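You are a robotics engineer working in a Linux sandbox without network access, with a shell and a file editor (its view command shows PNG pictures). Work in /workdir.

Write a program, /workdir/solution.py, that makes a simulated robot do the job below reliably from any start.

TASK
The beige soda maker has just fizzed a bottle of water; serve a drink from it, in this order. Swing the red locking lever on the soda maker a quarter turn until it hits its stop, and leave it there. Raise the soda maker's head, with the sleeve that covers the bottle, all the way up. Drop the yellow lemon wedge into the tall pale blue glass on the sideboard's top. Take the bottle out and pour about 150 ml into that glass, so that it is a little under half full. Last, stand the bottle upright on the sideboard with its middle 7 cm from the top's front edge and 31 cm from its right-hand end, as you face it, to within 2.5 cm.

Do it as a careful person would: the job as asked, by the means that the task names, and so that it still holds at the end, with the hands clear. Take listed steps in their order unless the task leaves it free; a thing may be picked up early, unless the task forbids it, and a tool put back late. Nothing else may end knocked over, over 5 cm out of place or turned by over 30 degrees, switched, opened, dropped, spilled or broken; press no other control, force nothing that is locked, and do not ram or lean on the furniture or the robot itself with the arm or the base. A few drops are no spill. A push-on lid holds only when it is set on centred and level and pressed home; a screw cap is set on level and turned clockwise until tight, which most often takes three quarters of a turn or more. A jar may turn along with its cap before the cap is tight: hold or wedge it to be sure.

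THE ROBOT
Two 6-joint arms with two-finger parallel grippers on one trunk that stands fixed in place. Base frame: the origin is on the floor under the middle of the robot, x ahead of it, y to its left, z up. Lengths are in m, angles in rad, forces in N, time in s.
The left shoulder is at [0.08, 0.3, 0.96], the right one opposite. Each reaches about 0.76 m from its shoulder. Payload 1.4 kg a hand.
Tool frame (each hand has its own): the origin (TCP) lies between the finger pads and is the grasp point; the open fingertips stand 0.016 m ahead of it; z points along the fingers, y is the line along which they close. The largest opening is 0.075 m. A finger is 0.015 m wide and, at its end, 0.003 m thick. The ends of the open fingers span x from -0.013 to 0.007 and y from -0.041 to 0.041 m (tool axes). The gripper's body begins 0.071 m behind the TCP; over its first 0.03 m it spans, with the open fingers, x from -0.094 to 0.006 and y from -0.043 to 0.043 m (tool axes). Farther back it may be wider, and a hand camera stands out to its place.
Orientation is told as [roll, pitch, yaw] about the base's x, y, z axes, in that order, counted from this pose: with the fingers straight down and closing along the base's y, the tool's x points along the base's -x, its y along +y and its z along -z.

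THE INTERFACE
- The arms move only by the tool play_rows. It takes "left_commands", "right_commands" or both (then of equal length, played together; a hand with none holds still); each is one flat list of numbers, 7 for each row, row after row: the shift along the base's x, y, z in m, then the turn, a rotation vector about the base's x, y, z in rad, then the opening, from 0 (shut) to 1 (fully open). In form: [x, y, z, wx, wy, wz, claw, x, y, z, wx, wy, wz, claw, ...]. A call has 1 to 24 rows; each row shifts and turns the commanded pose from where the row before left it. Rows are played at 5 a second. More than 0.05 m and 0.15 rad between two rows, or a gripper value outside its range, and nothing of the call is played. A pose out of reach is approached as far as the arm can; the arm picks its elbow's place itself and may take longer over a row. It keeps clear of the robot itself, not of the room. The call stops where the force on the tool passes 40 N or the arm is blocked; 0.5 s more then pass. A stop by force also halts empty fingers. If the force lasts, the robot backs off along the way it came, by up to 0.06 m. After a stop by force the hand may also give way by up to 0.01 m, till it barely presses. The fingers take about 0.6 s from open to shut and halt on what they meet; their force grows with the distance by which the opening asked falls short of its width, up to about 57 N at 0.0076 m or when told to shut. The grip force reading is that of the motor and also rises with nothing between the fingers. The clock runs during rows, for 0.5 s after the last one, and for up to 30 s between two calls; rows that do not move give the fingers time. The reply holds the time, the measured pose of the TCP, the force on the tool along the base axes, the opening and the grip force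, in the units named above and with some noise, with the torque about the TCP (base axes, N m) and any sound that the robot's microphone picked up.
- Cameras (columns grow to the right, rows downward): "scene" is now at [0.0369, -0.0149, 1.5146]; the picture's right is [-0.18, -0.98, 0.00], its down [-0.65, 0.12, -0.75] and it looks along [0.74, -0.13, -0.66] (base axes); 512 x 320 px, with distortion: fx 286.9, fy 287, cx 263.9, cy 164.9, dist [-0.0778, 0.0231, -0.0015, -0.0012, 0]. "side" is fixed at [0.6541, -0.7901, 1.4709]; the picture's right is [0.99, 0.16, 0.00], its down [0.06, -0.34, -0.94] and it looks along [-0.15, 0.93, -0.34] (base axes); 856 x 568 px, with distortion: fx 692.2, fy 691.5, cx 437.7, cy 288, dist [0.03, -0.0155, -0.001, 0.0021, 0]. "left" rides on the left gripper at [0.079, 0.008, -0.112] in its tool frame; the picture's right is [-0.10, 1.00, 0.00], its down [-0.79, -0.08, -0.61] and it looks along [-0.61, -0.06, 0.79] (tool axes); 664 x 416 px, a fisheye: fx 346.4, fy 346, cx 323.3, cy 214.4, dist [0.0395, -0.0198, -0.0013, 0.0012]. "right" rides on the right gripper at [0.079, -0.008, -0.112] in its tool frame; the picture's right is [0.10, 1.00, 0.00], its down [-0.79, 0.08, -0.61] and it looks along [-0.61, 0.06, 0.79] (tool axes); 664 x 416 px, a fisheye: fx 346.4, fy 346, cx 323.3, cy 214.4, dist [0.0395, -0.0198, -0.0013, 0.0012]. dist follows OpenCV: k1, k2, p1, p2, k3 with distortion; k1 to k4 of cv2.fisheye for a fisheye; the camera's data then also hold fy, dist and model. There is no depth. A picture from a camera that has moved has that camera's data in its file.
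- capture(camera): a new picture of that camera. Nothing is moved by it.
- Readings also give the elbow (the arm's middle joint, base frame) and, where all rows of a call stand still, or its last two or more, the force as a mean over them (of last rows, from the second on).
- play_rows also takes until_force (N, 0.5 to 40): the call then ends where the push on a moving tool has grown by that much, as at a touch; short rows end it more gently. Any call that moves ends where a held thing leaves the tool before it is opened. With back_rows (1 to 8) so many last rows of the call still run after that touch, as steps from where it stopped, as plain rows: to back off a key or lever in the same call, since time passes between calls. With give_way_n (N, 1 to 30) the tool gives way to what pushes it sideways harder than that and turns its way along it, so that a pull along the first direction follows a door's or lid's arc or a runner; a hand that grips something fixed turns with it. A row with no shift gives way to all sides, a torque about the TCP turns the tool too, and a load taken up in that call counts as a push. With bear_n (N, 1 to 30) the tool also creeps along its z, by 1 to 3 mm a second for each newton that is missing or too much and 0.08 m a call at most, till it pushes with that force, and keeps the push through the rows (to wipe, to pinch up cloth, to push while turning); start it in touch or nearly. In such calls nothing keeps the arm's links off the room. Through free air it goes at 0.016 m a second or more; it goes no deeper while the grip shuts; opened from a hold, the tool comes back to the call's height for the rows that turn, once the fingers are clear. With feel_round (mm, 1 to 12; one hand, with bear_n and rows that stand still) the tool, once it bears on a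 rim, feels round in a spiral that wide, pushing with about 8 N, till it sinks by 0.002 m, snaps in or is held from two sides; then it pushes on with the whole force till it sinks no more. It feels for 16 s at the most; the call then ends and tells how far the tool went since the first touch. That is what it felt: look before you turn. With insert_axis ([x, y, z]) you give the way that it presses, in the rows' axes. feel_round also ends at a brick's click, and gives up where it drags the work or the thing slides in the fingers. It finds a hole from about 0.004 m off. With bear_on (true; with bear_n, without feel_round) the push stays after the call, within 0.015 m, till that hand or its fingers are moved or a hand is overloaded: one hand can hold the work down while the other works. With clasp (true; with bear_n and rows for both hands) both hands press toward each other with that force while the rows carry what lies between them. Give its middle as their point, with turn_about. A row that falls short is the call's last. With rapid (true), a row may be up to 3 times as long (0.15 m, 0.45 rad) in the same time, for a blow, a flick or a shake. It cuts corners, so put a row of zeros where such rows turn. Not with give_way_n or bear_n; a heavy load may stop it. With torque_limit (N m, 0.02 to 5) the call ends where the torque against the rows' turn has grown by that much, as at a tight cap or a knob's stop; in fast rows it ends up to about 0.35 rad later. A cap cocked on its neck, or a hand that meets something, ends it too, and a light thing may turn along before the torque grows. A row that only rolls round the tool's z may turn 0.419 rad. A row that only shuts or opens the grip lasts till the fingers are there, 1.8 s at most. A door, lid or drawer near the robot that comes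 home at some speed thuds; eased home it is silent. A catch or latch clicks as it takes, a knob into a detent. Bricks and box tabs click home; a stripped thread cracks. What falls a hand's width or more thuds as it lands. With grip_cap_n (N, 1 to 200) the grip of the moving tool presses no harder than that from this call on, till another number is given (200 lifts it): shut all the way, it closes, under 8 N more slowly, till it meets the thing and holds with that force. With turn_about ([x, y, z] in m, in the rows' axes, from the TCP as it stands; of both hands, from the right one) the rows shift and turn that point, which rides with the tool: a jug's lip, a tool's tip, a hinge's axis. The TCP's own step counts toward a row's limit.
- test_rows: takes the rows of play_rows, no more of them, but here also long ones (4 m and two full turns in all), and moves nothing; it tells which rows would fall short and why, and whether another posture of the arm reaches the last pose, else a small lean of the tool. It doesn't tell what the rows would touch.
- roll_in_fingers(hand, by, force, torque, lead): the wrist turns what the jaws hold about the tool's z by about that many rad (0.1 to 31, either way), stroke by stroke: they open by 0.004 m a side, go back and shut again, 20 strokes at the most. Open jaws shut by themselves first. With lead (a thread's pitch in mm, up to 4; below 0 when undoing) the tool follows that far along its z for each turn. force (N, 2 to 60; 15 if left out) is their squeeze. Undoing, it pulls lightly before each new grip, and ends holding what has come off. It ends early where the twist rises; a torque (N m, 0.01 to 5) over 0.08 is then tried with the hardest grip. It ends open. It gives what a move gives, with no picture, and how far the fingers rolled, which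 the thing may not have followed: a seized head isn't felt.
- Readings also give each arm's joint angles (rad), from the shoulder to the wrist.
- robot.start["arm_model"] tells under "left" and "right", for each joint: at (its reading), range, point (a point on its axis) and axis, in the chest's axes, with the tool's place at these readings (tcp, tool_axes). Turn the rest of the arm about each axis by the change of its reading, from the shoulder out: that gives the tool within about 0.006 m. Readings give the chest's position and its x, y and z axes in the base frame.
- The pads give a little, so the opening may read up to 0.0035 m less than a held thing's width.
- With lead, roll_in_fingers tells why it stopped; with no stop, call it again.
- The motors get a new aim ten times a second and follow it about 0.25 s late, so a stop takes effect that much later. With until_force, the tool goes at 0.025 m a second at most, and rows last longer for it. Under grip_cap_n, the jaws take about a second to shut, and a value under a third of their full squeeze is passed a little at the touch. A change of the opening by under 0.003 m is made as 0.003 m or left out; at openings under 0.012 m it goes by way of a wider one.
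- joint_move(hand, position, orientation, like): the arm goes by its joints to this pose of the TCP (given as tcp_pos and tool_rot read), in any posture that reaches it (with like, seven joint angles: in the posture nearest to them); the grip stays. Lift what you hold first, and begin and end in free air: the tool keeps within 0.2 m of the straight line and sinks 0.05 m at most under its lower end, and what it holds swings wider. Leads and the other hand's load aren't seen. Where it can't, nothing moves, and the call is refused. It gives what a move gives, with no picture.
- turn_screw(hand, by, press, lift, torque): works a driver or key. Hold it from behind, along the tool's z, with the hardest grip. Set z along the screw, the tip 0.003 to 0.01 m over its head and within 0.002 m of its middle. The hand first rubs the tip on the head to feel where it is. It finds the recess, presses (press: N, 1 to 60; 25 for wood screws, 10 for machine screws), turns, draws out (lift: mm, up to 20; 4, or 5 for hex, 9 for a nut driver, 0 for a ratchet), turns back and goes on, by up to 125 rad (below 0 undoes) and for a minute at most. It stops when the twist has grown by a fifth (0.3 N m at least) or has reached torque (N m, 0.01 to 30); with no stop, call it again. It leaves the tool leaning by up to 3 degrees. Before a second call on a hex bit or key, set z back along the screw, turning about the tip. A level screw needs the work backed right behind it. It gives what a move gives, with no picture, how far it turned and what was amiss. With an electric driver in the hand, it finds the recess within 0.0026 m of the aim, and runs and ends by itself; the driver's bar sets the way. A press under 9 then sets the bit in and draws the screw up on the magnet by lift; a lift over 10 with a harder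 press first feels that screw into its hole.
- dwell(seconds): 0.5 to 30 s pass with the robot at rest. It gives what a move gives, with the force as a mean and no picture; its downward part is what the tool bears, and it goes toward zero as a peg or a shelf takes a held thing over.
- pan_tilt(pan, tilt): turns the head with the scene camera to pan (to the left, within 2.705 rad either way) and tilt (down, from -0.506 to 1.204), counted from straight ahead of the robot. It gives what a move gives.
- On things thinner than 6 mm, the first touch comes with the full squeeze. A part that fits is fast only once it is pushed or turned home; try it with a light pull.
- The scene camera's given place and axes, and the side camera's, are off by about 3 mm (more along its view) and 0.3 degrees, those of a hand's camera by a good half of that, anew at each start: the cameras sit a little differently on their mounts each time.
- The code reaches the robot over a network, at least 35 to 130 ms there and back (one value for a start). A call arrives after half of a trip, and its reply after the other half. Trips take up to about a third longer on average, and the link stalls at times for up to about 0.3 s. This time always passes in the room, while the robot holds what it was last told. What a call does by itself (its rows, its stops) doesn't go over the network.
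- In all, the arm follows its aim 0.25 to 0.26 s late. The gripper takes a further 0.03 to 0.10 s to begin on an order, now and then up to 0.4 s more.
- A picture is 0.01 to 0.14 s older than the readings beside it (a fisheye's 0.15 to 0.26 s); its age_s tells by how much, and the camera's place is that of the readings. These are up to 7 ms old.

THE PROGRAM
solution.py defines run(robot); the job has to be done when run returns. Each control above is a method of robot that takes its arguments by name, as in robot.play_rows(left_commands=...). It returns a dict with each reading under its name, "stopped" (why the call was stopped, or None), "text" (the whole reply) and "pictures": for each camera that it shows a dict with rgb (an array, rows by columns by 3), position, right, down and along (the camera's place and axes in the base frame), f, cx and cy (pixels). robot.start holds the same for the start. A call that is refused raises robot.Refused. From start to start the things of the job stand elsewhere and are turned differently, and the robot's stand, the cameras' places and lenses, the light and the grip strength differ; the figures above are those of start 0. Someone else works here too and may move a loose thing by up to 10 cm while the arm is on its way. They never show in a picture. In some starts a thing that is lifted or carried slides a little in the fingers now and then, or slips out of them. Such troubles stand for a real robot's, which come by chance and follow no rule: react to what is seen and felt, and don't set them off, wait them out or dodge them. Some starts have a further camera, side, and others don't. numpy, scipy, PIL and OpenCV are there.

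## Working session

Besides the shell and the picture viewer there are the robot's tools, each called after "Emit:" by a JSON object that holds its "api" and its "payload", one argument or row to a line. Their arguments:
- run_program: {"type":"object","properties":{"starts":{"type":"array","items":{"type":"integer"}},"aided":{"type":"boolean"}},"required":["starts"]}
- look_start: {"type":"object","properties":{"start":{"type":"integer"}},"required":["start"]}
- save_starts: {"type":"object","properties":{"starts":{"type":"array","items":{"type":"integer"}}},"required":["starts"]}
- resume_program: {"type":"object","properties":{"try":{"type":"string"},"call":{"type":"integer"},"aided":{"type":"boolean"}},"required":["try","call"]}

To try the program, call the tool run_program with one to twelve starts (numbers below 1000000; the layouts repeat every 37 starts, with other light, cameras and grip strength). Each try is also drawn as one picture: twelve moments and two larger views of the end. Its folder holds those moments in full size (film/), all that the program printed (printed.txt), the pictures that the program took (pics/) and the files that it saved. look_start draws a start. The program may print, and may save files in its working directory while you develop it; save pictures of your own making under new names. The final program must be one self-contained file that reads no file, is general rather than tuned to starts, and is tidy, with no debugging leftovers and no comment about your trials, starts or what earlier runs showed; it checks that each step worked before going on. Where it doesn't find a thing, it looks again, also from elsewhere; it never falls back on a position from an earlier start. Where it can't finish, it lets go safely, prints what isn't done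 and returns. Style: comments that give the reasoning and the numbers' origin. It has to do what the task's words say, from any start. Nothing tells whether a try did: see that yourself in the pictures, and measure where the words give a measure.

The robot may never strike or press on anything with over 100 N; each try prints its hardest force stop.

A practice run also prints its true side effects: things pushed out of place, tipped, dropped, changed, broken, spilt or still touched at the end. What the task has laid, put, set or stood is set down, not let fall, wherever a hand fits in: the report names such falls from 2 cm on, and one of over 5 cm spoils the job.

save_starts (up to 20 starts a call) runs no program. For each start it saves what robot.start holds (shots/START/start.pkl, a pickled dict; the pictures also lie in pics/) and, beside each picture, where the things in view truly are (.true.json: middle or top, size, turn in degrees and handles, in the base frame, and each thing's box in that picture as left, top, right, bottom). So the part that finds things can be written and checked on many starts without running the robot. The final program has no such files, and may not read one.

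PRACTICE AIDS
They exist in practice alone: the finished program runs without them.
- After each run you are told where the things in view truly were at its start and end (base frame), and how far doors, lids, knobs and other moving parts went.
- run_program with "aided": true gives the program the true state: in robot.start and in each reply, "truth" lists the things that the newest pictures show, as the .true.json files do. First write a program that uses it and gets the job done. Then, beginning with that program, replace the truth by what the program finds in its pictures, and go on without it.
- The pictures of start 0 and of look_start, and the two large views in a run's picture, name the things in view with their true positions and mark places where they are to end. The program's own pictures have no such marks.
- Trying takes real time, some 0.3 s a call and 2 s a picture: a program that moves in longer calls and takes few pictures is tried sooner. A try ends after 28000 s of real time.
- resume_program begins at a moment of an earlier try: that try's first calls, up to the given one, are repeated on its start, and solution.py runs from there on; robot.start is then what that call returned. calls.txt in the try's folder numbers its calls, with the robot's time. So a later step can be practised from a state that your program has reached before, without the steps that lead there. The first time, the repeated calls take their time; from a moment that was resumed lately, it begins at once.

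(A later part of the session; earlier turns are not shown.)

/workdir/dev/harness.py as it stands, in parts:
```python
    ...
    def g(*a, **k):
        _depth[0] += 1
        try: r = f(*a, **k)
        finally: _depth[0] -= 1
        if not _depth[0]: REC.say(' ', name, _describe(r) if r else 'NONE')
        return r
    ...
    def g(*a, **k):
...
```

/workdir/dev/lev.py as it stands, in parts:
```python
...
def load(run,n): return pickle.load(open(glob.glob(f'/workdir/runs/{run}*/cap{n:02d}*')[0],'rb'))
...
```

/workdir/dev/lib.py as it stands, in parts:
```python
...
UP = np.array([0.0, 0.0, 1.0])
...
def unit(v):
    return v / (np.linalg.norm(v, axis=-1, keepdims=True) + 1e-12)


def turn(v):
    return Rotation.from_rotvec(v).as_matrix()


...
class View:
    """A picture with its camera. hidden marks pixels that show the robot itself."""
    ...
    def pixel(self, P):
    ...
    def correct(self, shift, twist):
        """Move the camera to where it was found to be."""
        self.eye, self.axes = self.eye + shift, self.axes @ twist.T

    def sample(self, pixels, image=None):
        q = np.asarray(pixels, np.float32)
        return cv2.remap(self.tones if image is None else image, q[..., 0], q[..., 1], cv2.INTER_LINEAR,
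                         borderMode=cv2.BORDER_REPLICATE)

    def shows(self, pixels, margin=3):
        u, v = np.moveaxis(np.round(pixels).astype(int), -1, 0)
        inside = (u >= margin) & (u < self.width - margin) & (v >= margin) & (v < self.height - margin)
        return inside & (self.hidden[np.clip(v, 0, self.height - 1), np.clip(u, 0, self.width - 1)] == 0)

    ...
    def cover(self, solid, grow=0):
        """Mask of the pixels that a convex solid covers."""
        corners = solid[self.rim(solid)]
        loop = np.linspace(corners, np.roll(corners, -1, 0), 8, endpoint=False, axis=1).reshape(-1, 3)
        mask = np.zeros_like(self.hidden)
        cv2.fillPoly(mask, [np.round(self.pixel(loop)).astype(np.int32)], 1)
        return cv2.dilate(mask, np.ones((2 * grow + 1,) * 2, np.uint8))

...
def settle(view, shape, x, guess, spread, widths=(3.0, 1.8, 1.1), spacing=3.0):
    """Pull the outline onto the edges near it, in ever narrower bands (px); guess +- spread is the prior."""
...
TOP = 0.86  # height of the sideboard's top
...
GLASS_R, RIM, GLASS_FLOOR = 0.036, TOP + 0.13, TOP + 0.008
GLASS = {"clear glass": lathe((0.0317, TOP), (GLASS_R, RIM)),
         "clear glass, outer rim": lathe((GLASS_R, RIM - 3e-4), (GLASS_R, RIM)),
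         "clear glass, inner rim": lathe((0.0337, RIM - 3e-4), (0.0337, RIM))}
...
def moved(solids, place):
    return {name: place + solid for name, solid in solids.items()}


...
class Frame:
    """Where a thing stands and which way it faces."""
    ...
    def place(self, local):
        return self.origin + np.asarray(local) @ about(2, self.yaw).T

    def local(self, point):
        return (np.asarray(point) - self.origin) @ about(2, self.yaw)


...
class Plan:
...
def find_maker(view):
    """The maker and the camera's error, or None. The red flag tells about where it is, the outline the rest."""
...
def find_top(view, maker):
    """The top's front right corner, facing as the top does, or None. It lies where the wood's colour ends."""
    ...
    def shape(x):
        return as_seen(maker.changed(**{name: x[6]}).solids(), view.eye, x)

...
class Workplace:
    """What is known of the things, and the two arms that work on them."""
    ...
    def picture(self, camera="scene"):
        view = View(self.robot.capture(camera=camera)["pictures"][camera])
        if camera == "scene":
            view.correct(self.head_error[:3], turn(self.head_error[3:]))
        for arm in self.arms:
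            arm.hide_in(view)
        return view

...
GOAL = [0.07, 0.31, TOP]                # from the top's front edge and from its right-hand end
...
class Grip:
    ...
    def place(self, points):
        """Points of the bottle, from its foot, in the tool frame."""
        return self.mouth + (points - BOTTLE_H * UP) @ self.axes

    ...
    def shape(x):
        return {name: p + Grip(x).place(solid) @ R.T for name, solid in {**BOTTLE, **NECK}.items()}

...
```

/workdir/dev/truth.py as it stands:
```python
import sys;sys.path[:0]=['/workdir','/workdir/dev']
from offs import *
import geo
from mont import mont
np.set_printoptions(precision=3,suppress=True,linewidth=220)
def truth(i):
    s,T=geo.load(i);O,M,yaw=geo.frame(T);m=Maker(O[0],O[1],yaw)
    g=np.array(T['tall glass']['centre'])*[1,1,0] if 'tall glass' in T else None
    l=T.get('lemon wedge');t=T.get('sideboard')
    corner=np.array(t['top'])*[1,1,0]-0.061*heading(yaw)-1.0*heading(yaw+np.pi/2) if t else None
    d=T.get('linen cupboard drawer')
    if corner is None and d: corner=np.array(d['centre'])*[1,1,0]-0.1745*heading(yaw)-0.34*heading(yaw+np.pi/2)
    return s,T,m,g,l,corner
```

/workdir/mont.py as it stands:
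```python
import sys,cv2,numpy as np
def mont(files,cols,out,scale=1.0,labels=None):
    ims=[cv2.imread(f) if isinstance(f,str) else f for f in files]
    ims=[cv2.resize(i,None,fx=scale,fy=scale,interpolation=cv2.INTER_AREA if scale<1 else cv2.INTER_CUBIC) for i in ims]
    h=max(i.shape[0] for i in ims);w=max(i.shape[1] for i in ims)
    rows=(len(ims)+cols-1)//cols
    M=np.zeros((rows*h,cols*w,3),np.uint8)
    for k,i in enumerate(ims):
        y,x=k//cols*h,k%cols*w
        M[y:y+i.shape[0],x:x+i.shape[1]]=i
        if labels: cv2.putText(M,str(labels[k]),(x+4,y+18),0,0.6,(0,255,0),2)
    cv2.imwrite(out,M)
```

View /workdir/v/a.png

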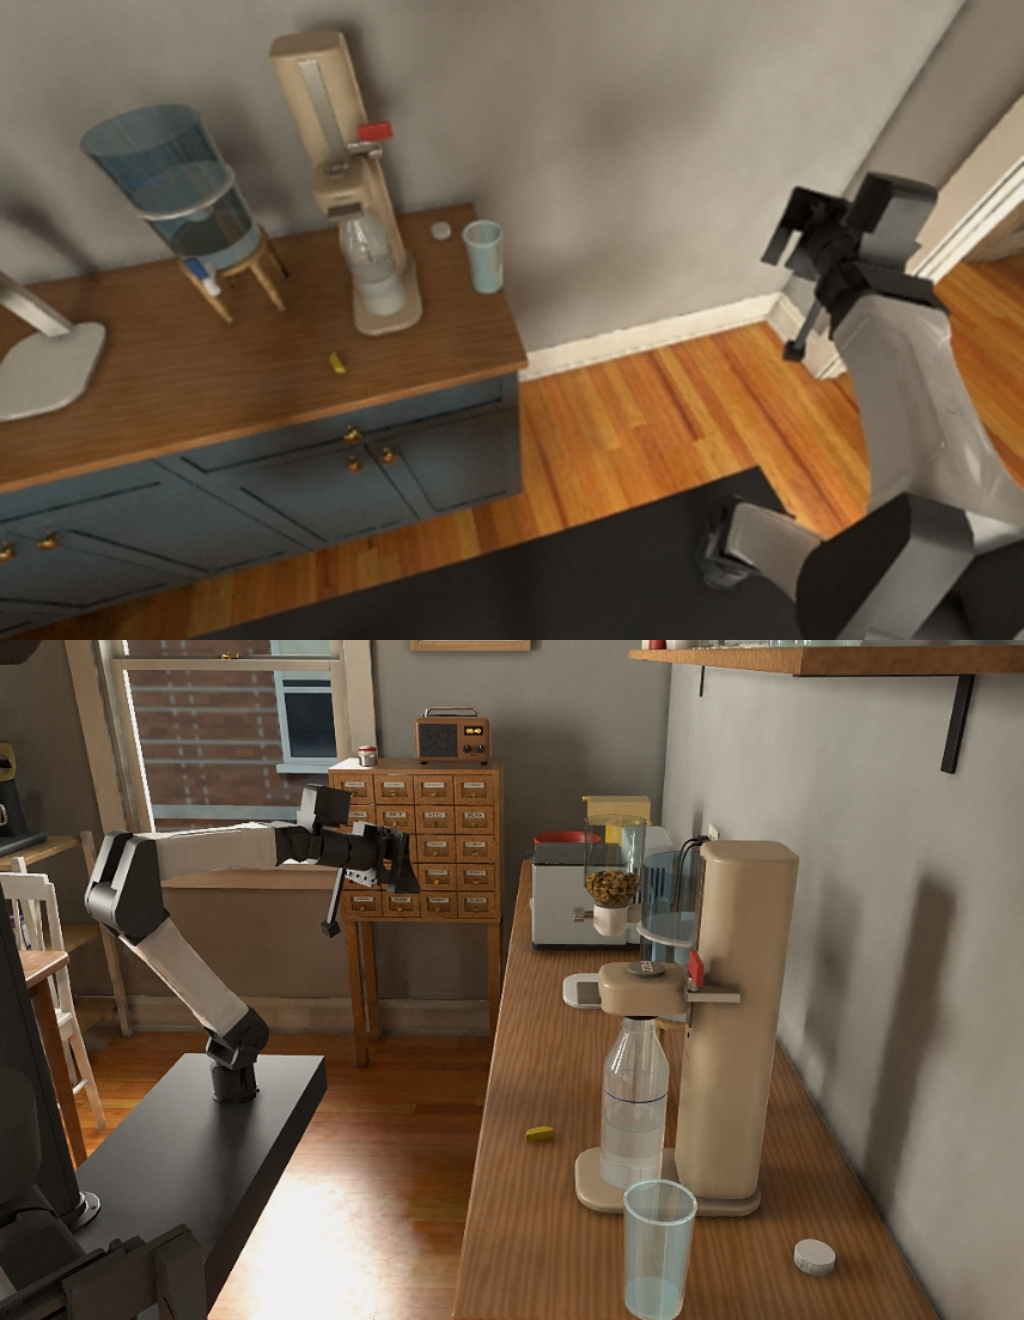

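```bash
cd /workdir && cat src/20_vision.py src/25_things.py
```

```text
# ---------------------------------------------------------------- pictures

class View:
    """A picture with its camera. hidden marks pixels that show the robot itself."""

    def __init__(self, camera):
        self.rgb, self.f = camera["rgb"], camera["f"]
        self.eye = np.asarray(camera["position"], float)
        self.axes = np.array([camera["right"], camera["down"], camera["along"]], float)
        self.focal = np.array([self.f, camera.get("fy", self.f)])
        self.centre = np.array([camera["cx"], camera["cy"]])
        self.fisheye = camera.get("model") == "fisheye"
        self.k = np.r_[camera.get("dist", []), np.zeros(5)]
        self.height, self.width = self.rgb.shape[:2]
        self.hidden = np.zeros((self.height, self.width), np.uint8)
        # Logarithms make the light's strength and cast drop out of all differences.
        # The channels are brightness, red against blue, and green against the two.
        r, g, b = np.moveaxis(np.log(self.rgb.astype(np.float32) + 12), 2, 0)
        self.tones = cv2.GaussianBlur(np.dstack([(r + g + b) / 3, 2 * (r - b), 2 * g - r - b]), (0, 0), 0.7)
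        self._edges = None

    def _bend(self, a, b):
        k1, k2, p1, p2, k3 = self.k[:5]
        rr = a * a + b * b
        return (1 + rr * (k1 + rr * (k2 + rr * k3)), 2 * p1 * a * b + p2 * (rr + 2 * a * a),
                p1 * (rr + 2 * b * b) + 2 * p2 * a * b)

    def _swell(self, angle):
        return np.polyval([*self.k[3::-1], 1], angle * angle)

    def pixel(self, P):
        x, y, z = np.moveaxis((np.asarray(P) - self.eye) @ self.axes.T, -1, 0)
        if self.fisheye:
            r = np.hypot(x, y) + 1e-12
            angle = np.minimum(np.arctan2(r, z), 1.6)
            u, v = np.array([x, y]) / r * angle * self._swell(angle)
        else:
            z = np.maximum(z, 0.4 * np.hypot(x, y) + 1e-6)  # the lens model holds only near the picture
            scale, du, dv = self._bend(x / z, y / z)
            u, v = x / z * scale + du, y / z * scale + dv
        return np.stack([u, v], -1) * self.focal + self.centre

    def ray(self, pixels):
        u, v = np.moveaxis((np.asarray(pixels, float) - self.centre) / self.focal, -1, 0)
        if self.fisheye:
            angle = r = np.hypot(u, v) + 1e-12
            for _ in range(10):
                angle = r / self._swell(angle)
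            d = [u / r * np.sin(angle), v / r * np.sin(angle), np.cos(angle)]
        else:
            a, b = u, v
            for _ in range(20):
                scale, du, dv = self._bend(a, b)
                a, b = (u - du) / scale, (v - dv) / scale
            d = [a, b, np.ones_like(a)]
        return unit(np.stack(d, -1) @ self.axes)

    def on_level(self, pixels, z):
        d = self.ray(pixels)
        return self.eye + d * (z - self.eye[2]) / d[..., 2:]

    def correct(self, shift, twist):
        """Move the camera to where it was found to be."""
        self.eye, self.axes = self.eye + shift, self.axes @ twist.T

    def sample(self, pixels, image=None):
        q = np.asarray(pixels, np.float32)
        return cv2.remap(self.tones if image is None else image, q[..., 0], q[..., 1], cv2.INTER_LINEAR,
                         borderMode=cv2.BORDER_REPLICATE)

    def shows(self, pixels, margin=3):
        u, v = np.moveaxis(np.round(pixels).astype(int), -1, 0)
        inside = (u >= margin) & (u < self.width - margin) & (v >= margin) & (v < self.height - margin)
        return inside & (self.hidden[np.clip(v, 0, self.height - 1), np.clip(u, 0, self.width - 1)] == 0)

    def rim(self, solid):
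        """Indices of the corners on a convex solid's outline."""
        d = solid - self.eye
        w = unit(unit(d).mean(0))
        u = unit(np.cross(w, [0.01, 0.02, 1.0]))
        flat = np.stack([d @ u, d @ np.cross(w, u)], 1) / np.maximum(d @ w, 1e-3)[:, None]
        return ConvexHull(flat, qhull_options="QJ").vertices

    def cover(self, solid, grow=0):
        """Mask of the pixels that a convex solid covers."""
        corners = solid[self.rim(solid)]
        loop = np.linspace(corners, np.roll(corners, -1, 0), 8, endpoint=False, axis=1).reshape(-1, 3)
        mask = np.zeros_like(self.hidden)
        cv2.fillPoly(mask, [np.round(self.pixel(loop)).astype(np.int32)], 1)
        return cv2.dilate(mask, np.ones((2 * grow + 1,) * 2, np.uint8))

    def edges(self):
        """Twelve maps, one per direction, of how clear an edge across that direction is (0 to 1)."""
        if self._edges is None:
            soft = cv2.GaussianBlur(self.tones, (0, 0), 0.8)
            gx, gy = cv2.Sobel(soft, -1, 1, 0) / 8, cv2.Sobel(soft, -1, 0, 1) / 8
            size = [np.linalg.norm(gx * np.float32(np.cos(t)) + gy * np.float32(np.sin(t)), axis=2)
                    for t in np.arange(12) * np.pi / 12]
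            lead = [np.maximum(size[k] - 1.5 * size[k - 6], 0) * (self.hidden == 0) for k in range(12)]
            self._edges = np.array([cv2.GaussianBlur(e / (e + 0.03), (0, 0), 1.2) for e in lead])
        return self._edges

    def blobs(self, mask, least):
        """The pixels (u, v) of each patch of the mask, largest first."""
        count, labels, stats, _ = cv2.connectedComponentsWithStats((mask & (self.hidden == 0)).astype(np.uint8))
        order = sorted((k for k in range(1, count) if stats[k, 4] >= least), key=lambda k: -stats[k, 4])
        return [np.argwhere(labels == k)[:, ::-1] for k in order]


# ---------------------------------------------------------------- fitting shapes to a picture's edges
# A shape is a function from a few numbers (place, turn, ...) to named convex solids. Those whose
# name begins with "clear" hide nothing.

def rounded_box(a, b, z, corner=0.0, edge=0.0):
    """Corners of a box over the ranges a, b, z; corner rounds its upright edges, edge its level ones."""
    steps = [(edge - edge * np.cos(t), edge - edge * np.sin(t)) for t in (deg([0, 45, 90]) if edge else [0])]
    middles = [(a[1] - corner, b[1] - corner), (a[0] + corner, b[1] - corner),
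               (a[0] + corner, b[0] + corner), (a[1] - corner, b[0] + corner)]
    return np.array([[ma + (corner - inset) * np.cos(t), mb + (corner - inset) * np.sin(t), level]
                     for rise, inset in steps for level in (z[0] + rise, z[1] - rise)
                     for k, (ma, mb) in enumerate(middles)
                     for t in deg(90 * k + np.linspace(0, 90, 5 if corner else 1))])


def lathe(*profile):
    """Corners of a round solid from (radius, height) pairs."""
    t = np.arange(32) * np.pi / 16
    return np.concatenate([np.stack([r * np.cos(t), r * np.sin(t), z + 0 * t], 1) for r, z in profile])


def behind(solid, eye, P):
    """Which points the solid hides from the eye. It counts 1.5 mm smaller, so as not to hide its own skin."""
    planes = ConvexHull(solid).equations
    near, far = (Q @ planes[:, :3].T + planes[:, 3] + 0.0015 for Q in (eye, P))
    t = near / (near - far + 1e-12)
    enters, leaves = np.where((near > 0) & (far < 0), t, 0).max(1), np.where((near < 0) & (far > 0), t, 1).min(1)
    return (enters < leaves) & ~((near > 0) & (far > 0)).any(1)


class Outline:
    """Points along the visible outlines of solids, which can be followed as the solids move."""

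    def __init__(self, view, solids, spacing):
        self.view, rows, first = view, [], 0
        for k, solid in enumerate(solids.values()):
            i = view.rim(solid)
            j, d = np.roll(i, -1), solid - view.eye
            length = np.linalg.norm(unit(d[j]) - unit(d[i]), axis=1) * view.f
            ends = np.r_[0, np.cumsum(length)]
            s = np.arange(spacing / 2, ends[-1], spacing)
            e = np.searchsorted(ends, s) - 1
            t, far = (s - ends[e]) / length[e], np.linalg.norm(d, axis=1)
            t = t * far[i[e]] / (t * far[i[e]] + (1 - t) * far[j[e]])
            rows.append([i[e] + first, j[e] + first, t, np.full(len(t), k)])
            first += len(solid)
        self.i, self.j, self.t, part = (np.concatenate(column) for column in zip(*rows))
        P = self.points(solids)
        keep = view.shows(view.pixel(P)) & ((P - view.eye) @ view.axes[2] > 0.02)
        for k, (name, solid) in enumerate(solids.items()):
            if not name.startswith("clear"):
                others = keep & (part != k)
                keep[others] = ~behind(solid, view.eye, P[others])
        self.i, self.j, self.t = self.i[keep], self.j[keep], self.t[keep]
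        self.names = np.array(list(solids))[part[keep]]
        self.pixels = view.pixel(P[keep])
        self.tangents = unit(view.pixel(self.points(solids, 1e-3)) - self.pixels)
        self.normals = self.tangents @ [[0, 1], [-1, 0]]
        self.kinds = np.round(np.arctan2(self.normals[:, 1], self.normals[:, 0]) * 12 / np.pi).astype(int) % 12

    def points(self, solids, further=0.0):
        V = np.concatenate(list(solids.values()))
        return V[self.i] + (self.t[:, None] + further) * (V[self.j] - V[self.i])

    def slopes(self, shape, x, spread):
        """The points' pixels at x, and how far they move for one spread of each number."""
        at = [self.view.pixel(self.points(shape(x + 0.01 * dx))) for dx in np.vstack([0 * spread, np.diag(spread)])]
        return at[0], 100 * (np.stack(at[1:], 2) - at[0][..., None])

    def steps(self, reach):
        """Along each point's normal: the offsets of the picture's edges, and their clearness (0 to 1)."""
        s = np.arange(-reach - 1, reach + 1.01, 0.5)
        across = self.pixels[:, None] + s[:, None] * self.normals[:, None]
        tones = np.mean([self.view.sample(across + a * self.tangents[:, None]) for a in (-1.5, 0, 1.5)], 0)
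        g = np.linalg.norm(tones[:, 2:] - tones[:, :-2], axis=2)
        a, b, c = g[:, :-2], g[:, 1:-1], g[:, 2:]
        offsets = s[2:-2] + 0.25 * np.clip((c - a) / np.maximum(2 * b - a - c, 1e-6), -1, 1)
        return offsets, np.where((b >= a) & (b > c), b * b / (b * b + 0.04 ** 2), 0)


class Fit:
    """The numbers x found, how well each outline point lies on an edge (0 to 1), and x's uncertainty."""

    def __init__(self, x, hits=np.zeros(0), names=np.zeros(0, str), error=None):
        self.x, self.hits, self.names, self.error = x, hits, names, error
        self.score = float(hits.mean()) if len(hits) else 0.0

    def part(self, name):
        hits = self.hits[np.char.startswith(self.names, name)]
        return float(hits.mean()) if len(hits) >= 4 else 0.0


def settle(view, shape, x, guess, spread, widths=(3.0, 1.8, 1.1), spacing=3.0):
    """Pull the outline onto the edges near it, in ever narrower bands (px); guess +- spread is the prior."""
    for width in widths:
        line = Outline(view, shape(x), spacing)
        if len(line.pixels) < 10:
            return Fit(x)
        A = np.einsum("ij,ijk->ik", line.normals, line.slopes(shape, x, spread)[1])
        offsets, clearness = line.steps(int(3 * width) + 2)
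        z = np.zeros(len(x))
        for _ in range(6):
            pull = clearness * np.exp(-0.5 * ((offsets - (A @ z)[:, None]) / width) ** 2)
            total = pull.sum(1)
            # Neighbouring points err alike, so four of them count as one.
            weight = total / (total + 0.25) / (4 * width ** 2)
            H = A.T @ (A * weight[:, None]) + np.eye(len(x))
            z = np.linalg.solve(H, A.T @ (weight * (pull * offsets).sum(1) / (total + 1e-9)) + (guess - x) / spread)
        x = x + z * spread
    return Fit(x, pull.max(1), line.names, np.sqrt(np.diag(np.linalg.inv(H))) * spread)


def seek(view, shape, guesses, spread, reach, tries=4):
    """Slide the outline of each guess over the picture by up to reach px, and settle it from the best places.

    The first guess is the likeliest, and the middle of the prior."""
    line = Outline(view, shape(guesses[0]), 7.0)
    if len(line.pixels) < 8:
        return Fit(guesses[0])
    pad = reach + 40
    maps = np.pad(view.edges(), ((0, 0), (pad, pad), (pad, pad)))
    places = []
    for x in guesses:
        q = view.pixel(line.points(shape(x)))
        cells = np.clip(np.round(q).astype(int), -39, [view.width + 38, view.height + 38]) + pad
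        match = sum(maps[k, v - reach:v + reach + 1:2, u - reach:u + reach + 1:2]
                    for k, (u, v) in zip(line.kinds, cells))
        for v, u in np.argwhere((match == maximum_filter(match, 5)) & (match > 0.8 * match.max())):
            places.append((match[v, u], x, q + [2 * u - reach, 2 * v - reach]))
    tried, fits = [], [Fit(guesses[0])]
    for _, x, q in sorted(places, key=lambda place: -place[0]):
        if len(tried) < tries and all(np.abs(q - other).mean() > 2.5 for other in tried):
            tried.append(q)
            for _ in range(2):
                pixels, A = line.slopes(shape, x, spread)
                A, miss = A.reshape(-1, len(x)) / 6, (q - pixels).ravel() / 6
                x = x + spread * np.linalg.solve(A.T @ A + np.eye(len(x)), A.T @ miss + (guesses[0] - x) / spread)
            fits.append(settle(view, shape, x, guesses[0], spread))
    return max(fits, key=lambda fit: fit.score)


def as_seen(solids, eye, x):
    """The solids as they appear if the camera is off by the shift x[:3] and the turn x[3:6]."""
    R = turn(x[3:6])
    return {name: eye + (solid - eye - x[:3]) @ R for name, solid in solids.items()}


def camera_error(view, solids, shift, twist):
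    """Fit how far the camera is off, which may be by about that shift and turn.

    Sliding the outline stands in for two of the turns. The third turn and the shifts are tried in ever finer steps."""
    spread, best = np.repeat([shift, twist], 3), Fit(np.zeros(6))
    steps = np.array([np.r_[shift * np.array(s[:3]), twist * s[3] * view.axes[2]]
                      for s in itertools.product((0, -1, 1), repeat=4)])
    for share in (1.3, 0.45):
        reach = int(2 * share * view.f * twist) + 8
        fit = seek(view, lambda x: as_seen(solids, view.eye, x), best.x + share * steps, spread, reach)
        best = max(best, fit, key=lambda fit: fit.score)
    return best


def slight_error(view, solids, guess=np.zeros(6)):
    """Fit how far the camera is off, where that is known to some 0.003 m and 0.7 degrees."""
    return seek(view, lambda x: as_seen(solids, view.eye, x), guess[None], np.repeat([0.003, 0.012], 3), 16, 2)

# ---------------------------------------------------------------- the things
# Their sizes were measured in calibrated pictures. Where they stand is always seen anew.

TOP = 0.86  # height of the sideboard's top
# The maker's frame: origin under the nozzle, a toward its back, b to its left, z from the floor.
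PIVOT = np.array([0.050, -0.058, 1.185])  # the lever's shaft, at half height of its red flag
HEAD_TRAVEL = 0.135
TAB_UNDERSIDE = 1.1227
BASE_TOP = 0.874
MAKER_BODY = {
    "base": rounded_box((-0.0705, 0.160), (-0.065, 0.065), (TOP, BASE_TOP), 0.04, 0.003),
    "column": rounded_box((0.0594, 0.1557), (-0.0502, 0.0502), (BASE_TOP, 1.30), 0.0285, 0.0065),
    "rail": rounded_box((0.0577, 0.0604), (-0.0113, 0.0113), (1.09, 1.2895))}
MAKER_HEAD = {
    "head": rounded_box((-0.0493, 0.0562), (-0.04, 0.04), (1.1124, 1.1553), 0.025, 0.0095),
    "tab": rounded_box((-0.0746, -0.0483), (-0.025, 0.025), (TAB_UNDERSIDE, 1.1326), 0.002, 0.002),
    "collar": lathe((0.0233, 1.1042), (0.0233, 1.1134))}
FLAG = rounded_box((-0.0038, 0.0038), (-0.0305, 0.018), (-0.012, 0.012), 0.002, 0.002)
LATCH_TOP, HEAD_UNDERSIDE = 1.168, 1.1124
# The bottle, from its foot up: body, cone and neck.
BOTTLE_R, NECK_R, SHOULDER_H, NECK_H, BOTTLE_H = 0.04, 0.0165, 0.1575, 0.213, 0.23
BOTTLE = {"clear bottle": lathe((BOTTLE_R, 0), (BOTTLE_R, SHOULDER_H), (NECK_R, NECK_H))}
NECK = {"clear neck": lathe((NECK_R, NECK_H), (NECK_R, BOTTLE_H)),
        "clear ring": lathe((0.021, NECK_H - 0.0017), (0.021, NECK_H - 0.0003))}
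GLASS_R, RIM, GLASS_FLOOR = 0.036, TOP + 0.13, TOP + 0.008
GLASS = {"clear glass": lathe((0.0317, TOP), (GLASS_R, RIM)),
         "clear glass, outer rim": lathe((GLASS_R, RIM - 3e-4), (GLASS_R, RIM)),
         "clear glass, inner rim": lathe((0.0337, RIM - 3e-4), (0.0337, RIM))}
GLASS_INSIDE = {"clear inside": lathe((0.0287, GLASS_FLOOR), (0.0335, RIM))}  # from close by, this shows as well
LEMON = rounded_box((-0.021, 0.021), (-0.006, 0.006), (TOP, TOP + 0.014), 0.0055)
LEMON_Z = TOP + 0.007
FILTER = {"tank": lathe((0.0676, 0.142), (0.0747, 0.36)), "ring": lathe((0.078, 0.257), (0.078, 0.263))}  # on legs
SLAB, TOP_DEPTH = 0.02, 0.5  # the thickness of the sideboard's top, and from its front edge to the wall


def moved(solids, place):
    return {name: place + solid for name, solid in solids.items()}


def glass_inside(z):
    """The glass's inner radius at that height."""
    return np.interp(z, [GLASS_FLOOR, RIM], [0.0287, 0.0335])


def glass_holds(z):
    """The ml in the glass with the water at that height: a cone's frustum, less 5 ml for the wedge."""
    r0, r = glass_inside(GLASS_FLOOR), glass_inside(z)
    return 1e6 * np.pi / 3 * (z - GLASS_FLOOR) * (r0 * r0 + r0 * r + r * r) - 5


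def tilt_that_leaves(ml):
    """The bottle's tilt at which so much lies under its lip, summed over slices of its inside."""
    z, x = np.arange(0.004, BOTTLE_H, 0.001)[:, None], np.arange(-BOTTLE_R, BOTTLE_R, 0.0005)
    lip = NECK_R - 0.0025
    r = np.interp(z, [SHOULDER_H, NECK_H], [BOTTLE_R - 0.001, lip])
    cells = np.sqrt(np.maximum(r * r - x * x, 0))  # twice this in m, by 1 by 0.5 mm, is this in ml
    tilts = deg(np.arange(100, 39, -1.0))
    return np.interp(ml, [cells[(z - BOTTLE_H) * np.cos(t) < (x - lip) * np.sin(t)].sum() for t in tilts], tilts)


class Frame:
    """Where a thing stands and which way it faces."""

    def __init__(self, x, y, yaw=0.0):
        self.origin, self.yaw = np.array([x, y, 0.0]), yaw

    def place(self, local):
        return self.origin + np.asarray(local) @ about(2, self.yaw).T

    def local(self, point):
        return (np.asarray(point) - self.origin) @ about(2, self.yaw)


class Maker(Frame):
    def __init__(self, x, y, yaw, lever=0.0, lift=0.0):
        super().__init__(x, y, yaw)
        self.lever, self.lift = lever, lift

    def solids(self, bottle=True):
        parts = {**MAKER_BODY, **moved(MAKER_HEAD, self.lift * UP), "flag": PIVOT + FLAG @ about(2, self.lever).T,
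                 **(moved(BOTTLE, BASE_TOP * UP) if bottle else {})}
        return {name: self.place(solid) for name, solid in parts.items()}

    def changed(self, **numbers):
        x, y, _ = self.origin
        return Maker(**{"x": x, "y": y, "yaw": self.yaw, "lever": self.lever, "lift": self.lift, **numbers})

    def body_blocks(self):
        return [block(self.place([0.045, 0, 0]), self.yaw, 0.115, 0.065, TOP, BASE_TOP, 0.04),
                block(self.place([0.107, 0, 0]), self.yaw, 0.05, 0.05, TOP, 1.30, 0.028),
                block(self.place([0.075, -0.055, 0]), self.yaw, 0.032, 0.014, 1.14, 1.153)]  # the lever's bracket

    def head_blocks(self):
        """Head, collar, fizz button, nozzle and, last, the tab."""
        z = self.lift
        return [block(self.place([0.003, 0, 0]), self.yaw, 0.053, 0.04, 1.119 + z, 1.148 + z, 0.025),
                block(self.place([0.003, 0, 0]), self.yaw, 0.048, 0.035, HEAD_UNDERSIDE + z, 1.156 + z, 0.02),
                post(self.origin, 0.0233, 1.104 + z, 1.12 + z),
                post(self.place([0.005, 0, 0]), 0.022, 1.15 + z, 1.164 + z),
                post(self.origin, 0.003, 0.976 + z, 1.11 + z),
                block(self.place([-0.06, 0, 0]), self.yaw, 0.015, 0.025, TAB_UNDERSIDE + z, 1.133 + z)]

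    def lever_blocks(self):
        """The red flag and the steel latch under it."""
        yaw = self.yaw + self.lever
        pivot, left = self.place(PIVOT), heading(yaw + np.pi / 2)
        return [block(pivot - 0.006 * left, yaw, 0.004, 0.0245, 1.173, 1.197),
                block(pivot + 0.017 * left, yaw, 0.005, 0.023, 1.156, LATCH_TOP)]


def bottle_blocks(foot):
    z = foot[2]
    return [post(foot, BOTTLE_R, z, z + 0.172), post(foot, 0.034, z, z + 0.192), post(foot, 0.026, z, z + NECK_H),
            post(foot, NECK_R, z, z + BOTTLE_H)]
```

```bash
cd /workdir && ls dev; cat dev/rec.py | head -80; python3 - <<'E'
import sys,pickle; sys.path.insert(0,'dev')
d=pickle.load(open('runs/052_start422/cap03_scene_look_for.pkl','rb')); print(type(d), d.keys() if hasattr(d,'keys') else len(d))
L=pickle.load(open('dev/layouts.pkl','rb')) if __import__('os').path.exists('dev/layouts.pkl') else pickle.load(open('layouts.pkl','rb'))
print(L[15])
E
```

```text
__pycache__
all.sh
calib.py
crop.py
devlib.py
e1.py
e_both.py
exp_common.py
extra.py
extra_resume.py
extra_stat.py
fake.py
fake_patch.py
fill_data.py
fill_test.py
fit.py
fric.py
g_data.py
g_show.py
g_t2.py
g_t3.py
g_t4.py
g_t5.py
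g_test.py
gl_data.py
gl_test.py
gl_test2.py
goal.py
harness.py
kin.py
lag.py
layouts.pkl
lev.py
lev2.py
lev3.py
lev4.py
lev5.py
lever_search.py
lg.sh
lib.py
mklay.py
model.py
moves.py
offs.py
ov.py
raw.py
rec.py
refit.py
rw.py
shape.json
shape1.json
show.py
sub.py
t1.py
t2.py
t_dls.py
t_fb.py
t_fill.py
t_filter.py
t_filter2.py
t_filter3.py
t_front.py
t_g0.py
t_headlever.py
t_held.py
t_held2.py
t_held3.py
t_inglass.py
t_lean.py
t_lever.py
t_lever2.py
t_meas.py
t_mount.py
t_mount2.py
t_mount3.py
t_pick.py
t_play.py
t_read.py
t_scene.py
t_short.py
t_sq.py
t_survey.py
t_top.py
t_top2.py
t_turn.py
t_w0.py
t_w1.py
t_w2.py
t_wide.py
t_wide2.py
t_wplan.py
truth.py
# development only: logs calls and keeps pictures with the truth
import pickle,time,sys,glob,os
import numpy as np
np.set_printoptions(precision=4,suppress=True,linewidth=200)
def key(r): return (round(r.get('time_s',0),1),tuple(r['left_tcp_pos']),tuple(r['right_tcp_pos']))
class Rec:
    def __init__(s,robot):
        s._r=robot;s.t0=time.time();s.start=robot.start;s.Refused=robot.Refused;s.n=0;s.calls=0;s.f=open('log.txt','w');s.last=dict(robot.start);s.tag=''
        s.T={};s.take(robot.start.get('truth',[]));s.raw=open('raw.txt','w');s.snap=None;s.states=open('states.pkl','wb')
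    def take(s,L):
        for t in L:
            if t.get('centre',[0,0,0])[2]<1.45: s.T[t['name']]=t
    def say(s,*a): print(f"[{s.calls} {s.last.get('time_s',0):.0f}s w{time.time()-s.t0:.0f}]",*a,file=s.f,flush=True)
    def restored(s):
        if 'left_tcp_pos' not in s.start: return None
        k=key(s.start);out=None
        for f in sorted(glob.glob('/workdir/runs/*/states.pkl')):
            with open(f,'rb') as h:
                try:
                    while 1:
                        kk,st=pickle.load(h)
                        if -0.1<k[0]-kk[0]<1.5 and np.abs(np.array(kk[1:])-k[1:]).max()<0.0012: out=st
                except Exception: pass
        return out
    def __getattr__(s,name):
        f=getattr(s._r,name)
        def call(**kw):
            r=f(**kw);s.calls+=1;s.last.update(r)
            s.take(r.get('truth',[]))
            if s.snap and 'left_tcp_pos' in r: pickle.dump((key(r),s.snap()),s.states);s.states.flush()
            print(s.calls,name,{k:(len(v)//7 if k.endswith('commands') else v) for k,v in kw.items()},r['text'].replace('\n',' | '),file=s.raw,flush=True)
            extra=[l for l in r['text'].split('\n') if not l.startswith(('left_','right_','chest','head','time_s','left joints','right joints','stops so far','taken'))]
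            if extra and name!='test_rows': s.say('   !!',extra)
            if name=='capture':
                c=kw['camera'];s.n+=1
                pickle.dump({'cam':r['pictures'][c],'read':{k:v for k,v in s.last.items() if k not in('pictures','truth')},'T':dict(s.T),'name':c,'tag':s.tag,'call':s.calls},open(f'cap{s.n:02d}_{c}_{s.tag}.pkl','wb'))
            return r
        return call
<class 'dict'> dict_keys(['cam', 'read', 'T', 'name', 'tag', 'call'])
{'maker': (np.float64(0.656), np.float64(0.088), np.float64(0.0)), 'top': (np.float64(0.4495), np.float64(-0.14), np.float64(0.0)), 'glass': array([ 0.663, -0.117,  0.   ]), 'lemon': (0.536, 0.189, np.float64(0.3839724354387525))}
```

```bash
cd /workdir && cat dev/t_survey.py; cat > dev/t_gl422.py <<'E'
import sys,pickle,glob; sys.path.insert(0,'/workdir/dev')
from lib import *
np.set_printoptions(precision=3,suppress=True)
L=pickle.load(open('/workdir/dev/layouts.pkl','rb'))
caps=sorted(glob.glob('/workdir/runs/052_start422/cap*.pkl'))
v=View(pickle.load(open(caps[0],'rb'))['cam']); maker,err=find_maker(v); print(maker.origin,maker.yaw,err)
for c in caps[1:]:
    d=pickle.load(open(c,'rb')); v=View(d['cam'])
    if d['name']=='scene': v.correct(err[:3],turn(err[3:]))
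    top=find_top(v,maker); g=L[15]['glass']
    spots=g[None]+np.array([[0,0,0],[0,0.008,0],[0,0.016,0]])
    view=v
    across = np.cross(UP, unit((spots - view.eye) * [1, 1, 0]))
    offsets = GLASS_R * np.array([-1.35, -0.55, 0, 0.55, 1.35])
    heights = TOP + np.arange(0.015, 0.13, 0.015)
    pixels = view.pixel(spots[:, None, None] + heights[:, None, None] * UP + offsets[:, None] * across[:, None, None])
    warmth = view.sample(pixels.reshape(len(spots), -1, 2))[..., 1].reshape(pixels.shape[:-1])
    step = np.clip(warmth[..., [0, 4]].min(-1) - warmth[..., 1:4].max(-1), -0.2, 0.3)
    bluer = (step * view.shows(pixels).all(-1)).mean(1)
    f=settle(view, lambda x: moved(GLASS, np.r_[x, 0]), g[:2], g[:2], np.full(2, 0.02), spacing=2.0)
    print(c[-24:], top and top.origin, bluer, f.score, f.x)
    if c==caps[2]: print(warmth[0])
for k,l in enumerate(L): print(k, Frame(*l['top']).local(l['glass'])[:2], Frame(*l['top']).local(np.r_[l['lemon'][:2],0])[:2])
E
python3 dev/t_gl422.py
```

```text
from truth import *
import time
class Fake2:
    def __init__(s,st): s.start=st
    def capture(s,camera): return {'pictures':{camera:s.start['pictures'][camera]}}
for i in (range(40) if len(sys.argv)<2 else eval(sys.argv[1])):
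    s,T,m,g,l,c=truth(i)
    w=Workplace(Fake2(s),) ;t0=time.process_time()
    r=find_maker(w.picture())
    if not r: print(i,'no maker');continue
    w.maker,w.head_error=r;w.bottle=w.maker.place(BASE_TOP*UP);t1=time.process_time()
    v=w.picture()
    w.top=find_top(v,w.maker);t2=time.process_time()
    fill=bottle_holds(v,w.bottle)
    steps = np.arange(0.03, 1.0, 0.008)
    spots = w.top.place([[a, b, 0] for a in steps[steps < TOP_DEPTH] for b in steps])
    a, b, _ = w.maker.local(spots).T
    spots = spots[w.is_free(spots) & ((b < 0) | (a < -0.09))]
    w.glass=find_glass(v,spots);t3=time.process_time()
    le=lemon_on_top(w,v) if w.glass is not None else None
    mm=lambda a:np.round(a[:2]*1000).astype(int)
    print(i,'maker',mm(w.maker.origin-m.origin),round(np.degrees(w.maker.yaw-m.yaw),1),'top',c is not None and mm(w.top.local(c)*-1),round(np.degrees(w.top.yaw-m.yaw),1),'goal',mm(w.top.place(GOAL)-T['goal of soda bottle']['centre']) if 'goal of soda bottle' in T else None,'fill',fill and round(fill),'glass',None if w.glass is None or g is None else mm(w.glass-g),'lemon',le and l and (mm(le.origin-l['centre']),round((np.degrees(le.yaw)-l['yaw']+90)%180-90)),'t %.1f %.1f %.1f'%(t1-t0,t2-t1,t3-t2),flush=True)
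[0.657 0.085 0.   ] -0.0023386010227233224 [-0.    -0.     0.001  0.    -0.002 -0.   ]
cap02_scene_look_for.pkl [ 0.449 -0.092  0.   ] [ 0.274 -0.148 -0.2  ] 0.845164035940571 [ 0.667 -0.121]
cap03_scene_look_for.pkl [ 0.449 -0.092  0.   ] [ 0.277 -0.15  -0.2  ] 0.8487230802194016 [ 0.667 -0.121]
[[ 0.604  0.126 -0.117  0.154  1.666]
 [ 0.599  0.18  -0.096  0.227  1.671]
 [ 0.573  0.223 -0.043  0.266  1.633]
 [ 0.551  0.212 -0.021  0.232  1.56 ]
 [ 0.537  0.186 -0.018  0.209  1.63 ]
 [ 0.526  0.156 -0.022  0.158  1.626]
 [ 0.52   0.084  0.092  0.16   1.654]
 [ 0.501  0.091  0.217  0.388  1.544]]
cap04_scene_look_for.pkl [ 0.449 -0.091  0.   ] [ 0.276 -0.155 -0.2  ] 0.855071889781125 [ 0.667 -0.121]
cap05_scene_look_for.pkl [ 0.448 -0.144  0.   ] [ 0.28  -0.155 -0.2  ] 0.8400132557227556 [ 0.667 -0.121]
cap06_scene_look_for.pkl [ 0.45 -0.09  0.  ] [ 0.277 -0.154 -0.2  ] 0.8542659882295112 [ 0.666 -0.12 ]
cap07_scene_look_for.pkl [ 0.45  -0.094  0.   ] [ 0.28 -0.16 -0.2 ] 0.8350102661909522 [ 0.666 -0.121]
cap08_scene_look_for.pkl [ 0.449 -0.144  0.   ] [ 0.25  -0.171 -0.2  ] 0.7997478464232654 [ 0.667 -0.121]
cap09_scene_look_for.pkl [ 0.45  -0.087  0.   ] [ 0.277 -0.127 -0.2  ] 0.852197274367143 [ 0.664 -0.12 ]
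/cap10_side_look_for.pkl None [0.3 0.3 0.3] 0.7615268185095155 [ 0.66  -0.118]Traceback (most recent call last):
  File "/workdir/dev/t_gl422.py", line 23, in <module>
    for k,l in enumerate(L): print(k, Frame(*l['top']).local(l['glass'])[:2], Frame(*l['top']).local(np.r_[l['lemon'][:2],0])[:2])
                                             ~^^^^^^^
TypeError: 'int' object is not subscriptable
```

```bash
cd /workdir && cat dev/truth.py | head -30; nproc; ls runs/0[45]*/cap*scene*.pkl | wc -l; cat > dev/t_top3.py <<'E'
import sys,pickle,glob,re,os; sys.path.insert(0,'/workdir/dev')
from lib import *
from multiprocessing import Pool
np.set_printoptions(precision=3,suppress=True)
L=pickle.load(open('/workdir/dev/layouts.pkl','rb'))
class F:
    def __init__(s,st): s.start=st
    def capture(s,camera): return {'pictures':{camera:s.cam}}
def items():
    out=[]
    for d in sorted(glob.glob('/workdir/shots/*/start.pkl')): out.append((int(d.split('/')[-2]),d,None))
    for r in sorted(glob.glob('/workdir/runs/0[45]*_start*')):
        n=int(r.split('start')[-1]); caps=sorted(glob.glob(r+'/cap*scene*.pkl'))
        if caps and 'cap01' in caps[0]:
            out.append((n,caps[0],None))
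            for c in caps:
                if pickle.load(open(c,'rb'))['read']['time_s']>60: out.append((n,caps[0],c)); break
    return out
base=pickle.load(open('/workdir/shots/0/start.pkl','rb'))
def view_of(path):
    d=pickle.load(open(path,'rb'))
    if 'cam' in d: st={**base,**d['read']}; cam=d['cam']
    else: st=d; cam=d['pictures']['scene']
    f=F(base); f.cam=cam; w=Workplace(f); w.readings.update({k:v for k,v in st.items() if k!='pictures'}); return w
def one(it):
    n,p0,p1=it; l=L[n%37]; w=view_of(p0); r=find_maker(w.picture())
    if not r: return n,p1,None
    if p1: w=view_of(p1)
    w.maker,w.head_error=r; out=[]
    T=Frame(*l['top'])
    for mask in (0,1):
        v=w.picture()
        if mask: v.hidden|=v.cover(l['glass']+GLASS['clear glass'],2)
        t=find_top(v,w.maker)
        out.append(None if t is None else np.round(1000*(T.local(t.place(GOAL))-GOAL)[:2]))
    return n,p1,out
if __name__=='__main__':
    with Pool(2) as p: R=p.map(one,items())
    for m in (0,1):
        E=np.array([r[2][m] for r in R if r[2] and r[2][m] is not None]); print(m,len(R),len(E),E.mean(0),E.std(0),np.abs(E).max(0))
    for n,p1,o in R:
        if not o or any(e is None or np.abs(e).max()>6 for e in o): print(n,n%37,p1 and p1[-40:],o)
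E
time python3 dev/t_top3.py
```

```text
import sys;sys.path[:0]=['/workdir','/workdir/dev']
from offs import *
import geo
from mont import mont
np.set_printoptions(precision=3,suppress=True,linewidth=220)
def truth(i):
    s,T=geo.load(i);O,M,yaw=geo.frame(T);m=Maker(O[0],O[1],yaw)
    g=np.array(T['tall glass']['centre'])*[1,1,0] if 'tall glass' in T else None
    l=T.get('lemon wedge');t=T.get('sideboard')
    corner=np.array(t['top'])*[1,1,0]-0.061*heading(yaw)-1.0*heading(yaw+np.pi/2) if t else None
    d=T.get('linen cupboard drawer')
    if corner is None and d: corner=np.array(d['centre'])*[1,1,0]-0.1745*heading(yaw)-0.34*heading(yaw+np.pi/2)
    return s,T,m,g,l,corner
2
1133
0 185 185 [3.308 1.173] [3.481 4.811] [13. 49.]
1 185 185 [3.341 0.908] [3.487 3.264] [13.  8.]
103 29 None [array([10.,  3.]), array([10.,  3.])]
120 9 None [array([7., 2.]), array([7., 2.])]
124 13 None [array([8., 2.]), array([8., 2.])]
125 14 None [array([ 7., -0.]), array([ 7., -0.])]
126 15 None [array([7., 3.]), array([7., 2.])]
131 20 None [array([-7.,  5.]), array([-7.,  5.])]
132 21 None [array([7., 2.]), array([7., 3.])]
135 24 None [array([9., 1.]), array([9., 3.])]
136 25 None [array([-2., -7.]), array([-2., -6.])]
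137 26 None [array([4., 7.]), array([4., 7.])]
14 14 None [array([ 7., -5.]), array([ 7., -4.])]
17 17 None [array([ 7., -1.]), array([ 7., -1.])]
2 2 None [array([ 7., -1.]), array([ 7., -1.])]
24 24 None [array([11.,  3.]), array([11.,  2.])]
31 31 None [array([7., 4.]), array([8., 3.])]
37 0 None [array([7., 1.]), array([7., 1.])]
5 5 None [array([9., 1.]), array([9., 1.])]
7 7 None [array([7., 2.]), array([7., 2.])]
9 9 None [array([7., 7.]), array([7., 7.])]
14 14 None [array([ 8., -4.]), array([ 8., -4.])]
14 14 uns/042_start14/cap15_scene_look_for.pkl [array([ 7., -4.]), array([ 7., -4.])]
26 26 None [array([7., 3.]), array([7., 3.])]
7 7 None [array([7., 1.]), array([7., 1.])]
7 7 runs/042_start7/cap15_scene_look_for.pkl [array([7., 2.]), array([7., 2.])]
2 2 None [array([ 8., -1.]), array([ 8., -1.])]
9 9 None [array([7., 7.]), array([7., 7.])]
17 17 None [array([ 8., -3.]), array([ 8., -3.])]
17 17 uns/044_start17/cap15_scene_look_for.pkl [array([ 7., -3.]), array([ 7., -3.])]
5 5 None [array([9., 1.]), array([9., 1.])]
5 5 runs/044_start5/cap15_scene_look_for.pkl [array([8., 1.]), array([8., 1.])]
374 4 None [array([11.,  3.]), array([11.,  3.])]
374 4 ns/050_start374/cap16_scene_look_for.pkl [array([10.,  4.]), array([10.,  4.])]
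376 6 None [array([ 8., -2.]), array([ 8., -2.])]
376 6 ns/050_start376/cap16_scene_look_for.pkl [array([ 8., -3.]), array([ 8., -3.])]
394 24 ns/050_start394/cap15_scene_look_for.pkl [array([7., 3.]), array([7., 3.])]
399 29 None [array([2., 8.]), array([2., 8.])]
399 29 ns/050_start399/cap16_scene_look_for.pkl [array([1., 7.]), array([1., 7.])]
400 30 None [array([13.,  2.]), array([13.,  2.])]
400 30 ns/050_start400/cap16_scene_look_for.pkl [array([12.,  2.]), array([12.,  2.])]
409 2 None [array([8., 4.]), array([8., 4.])]
418 11 None [array([ 8., -2.]), array([ 8., -2.])]
422 15 None [array([ 3., 49.]), array([ 3., -5.])]
real	1m34.468s
user	2m44.277s
sys	0m3.390s
```

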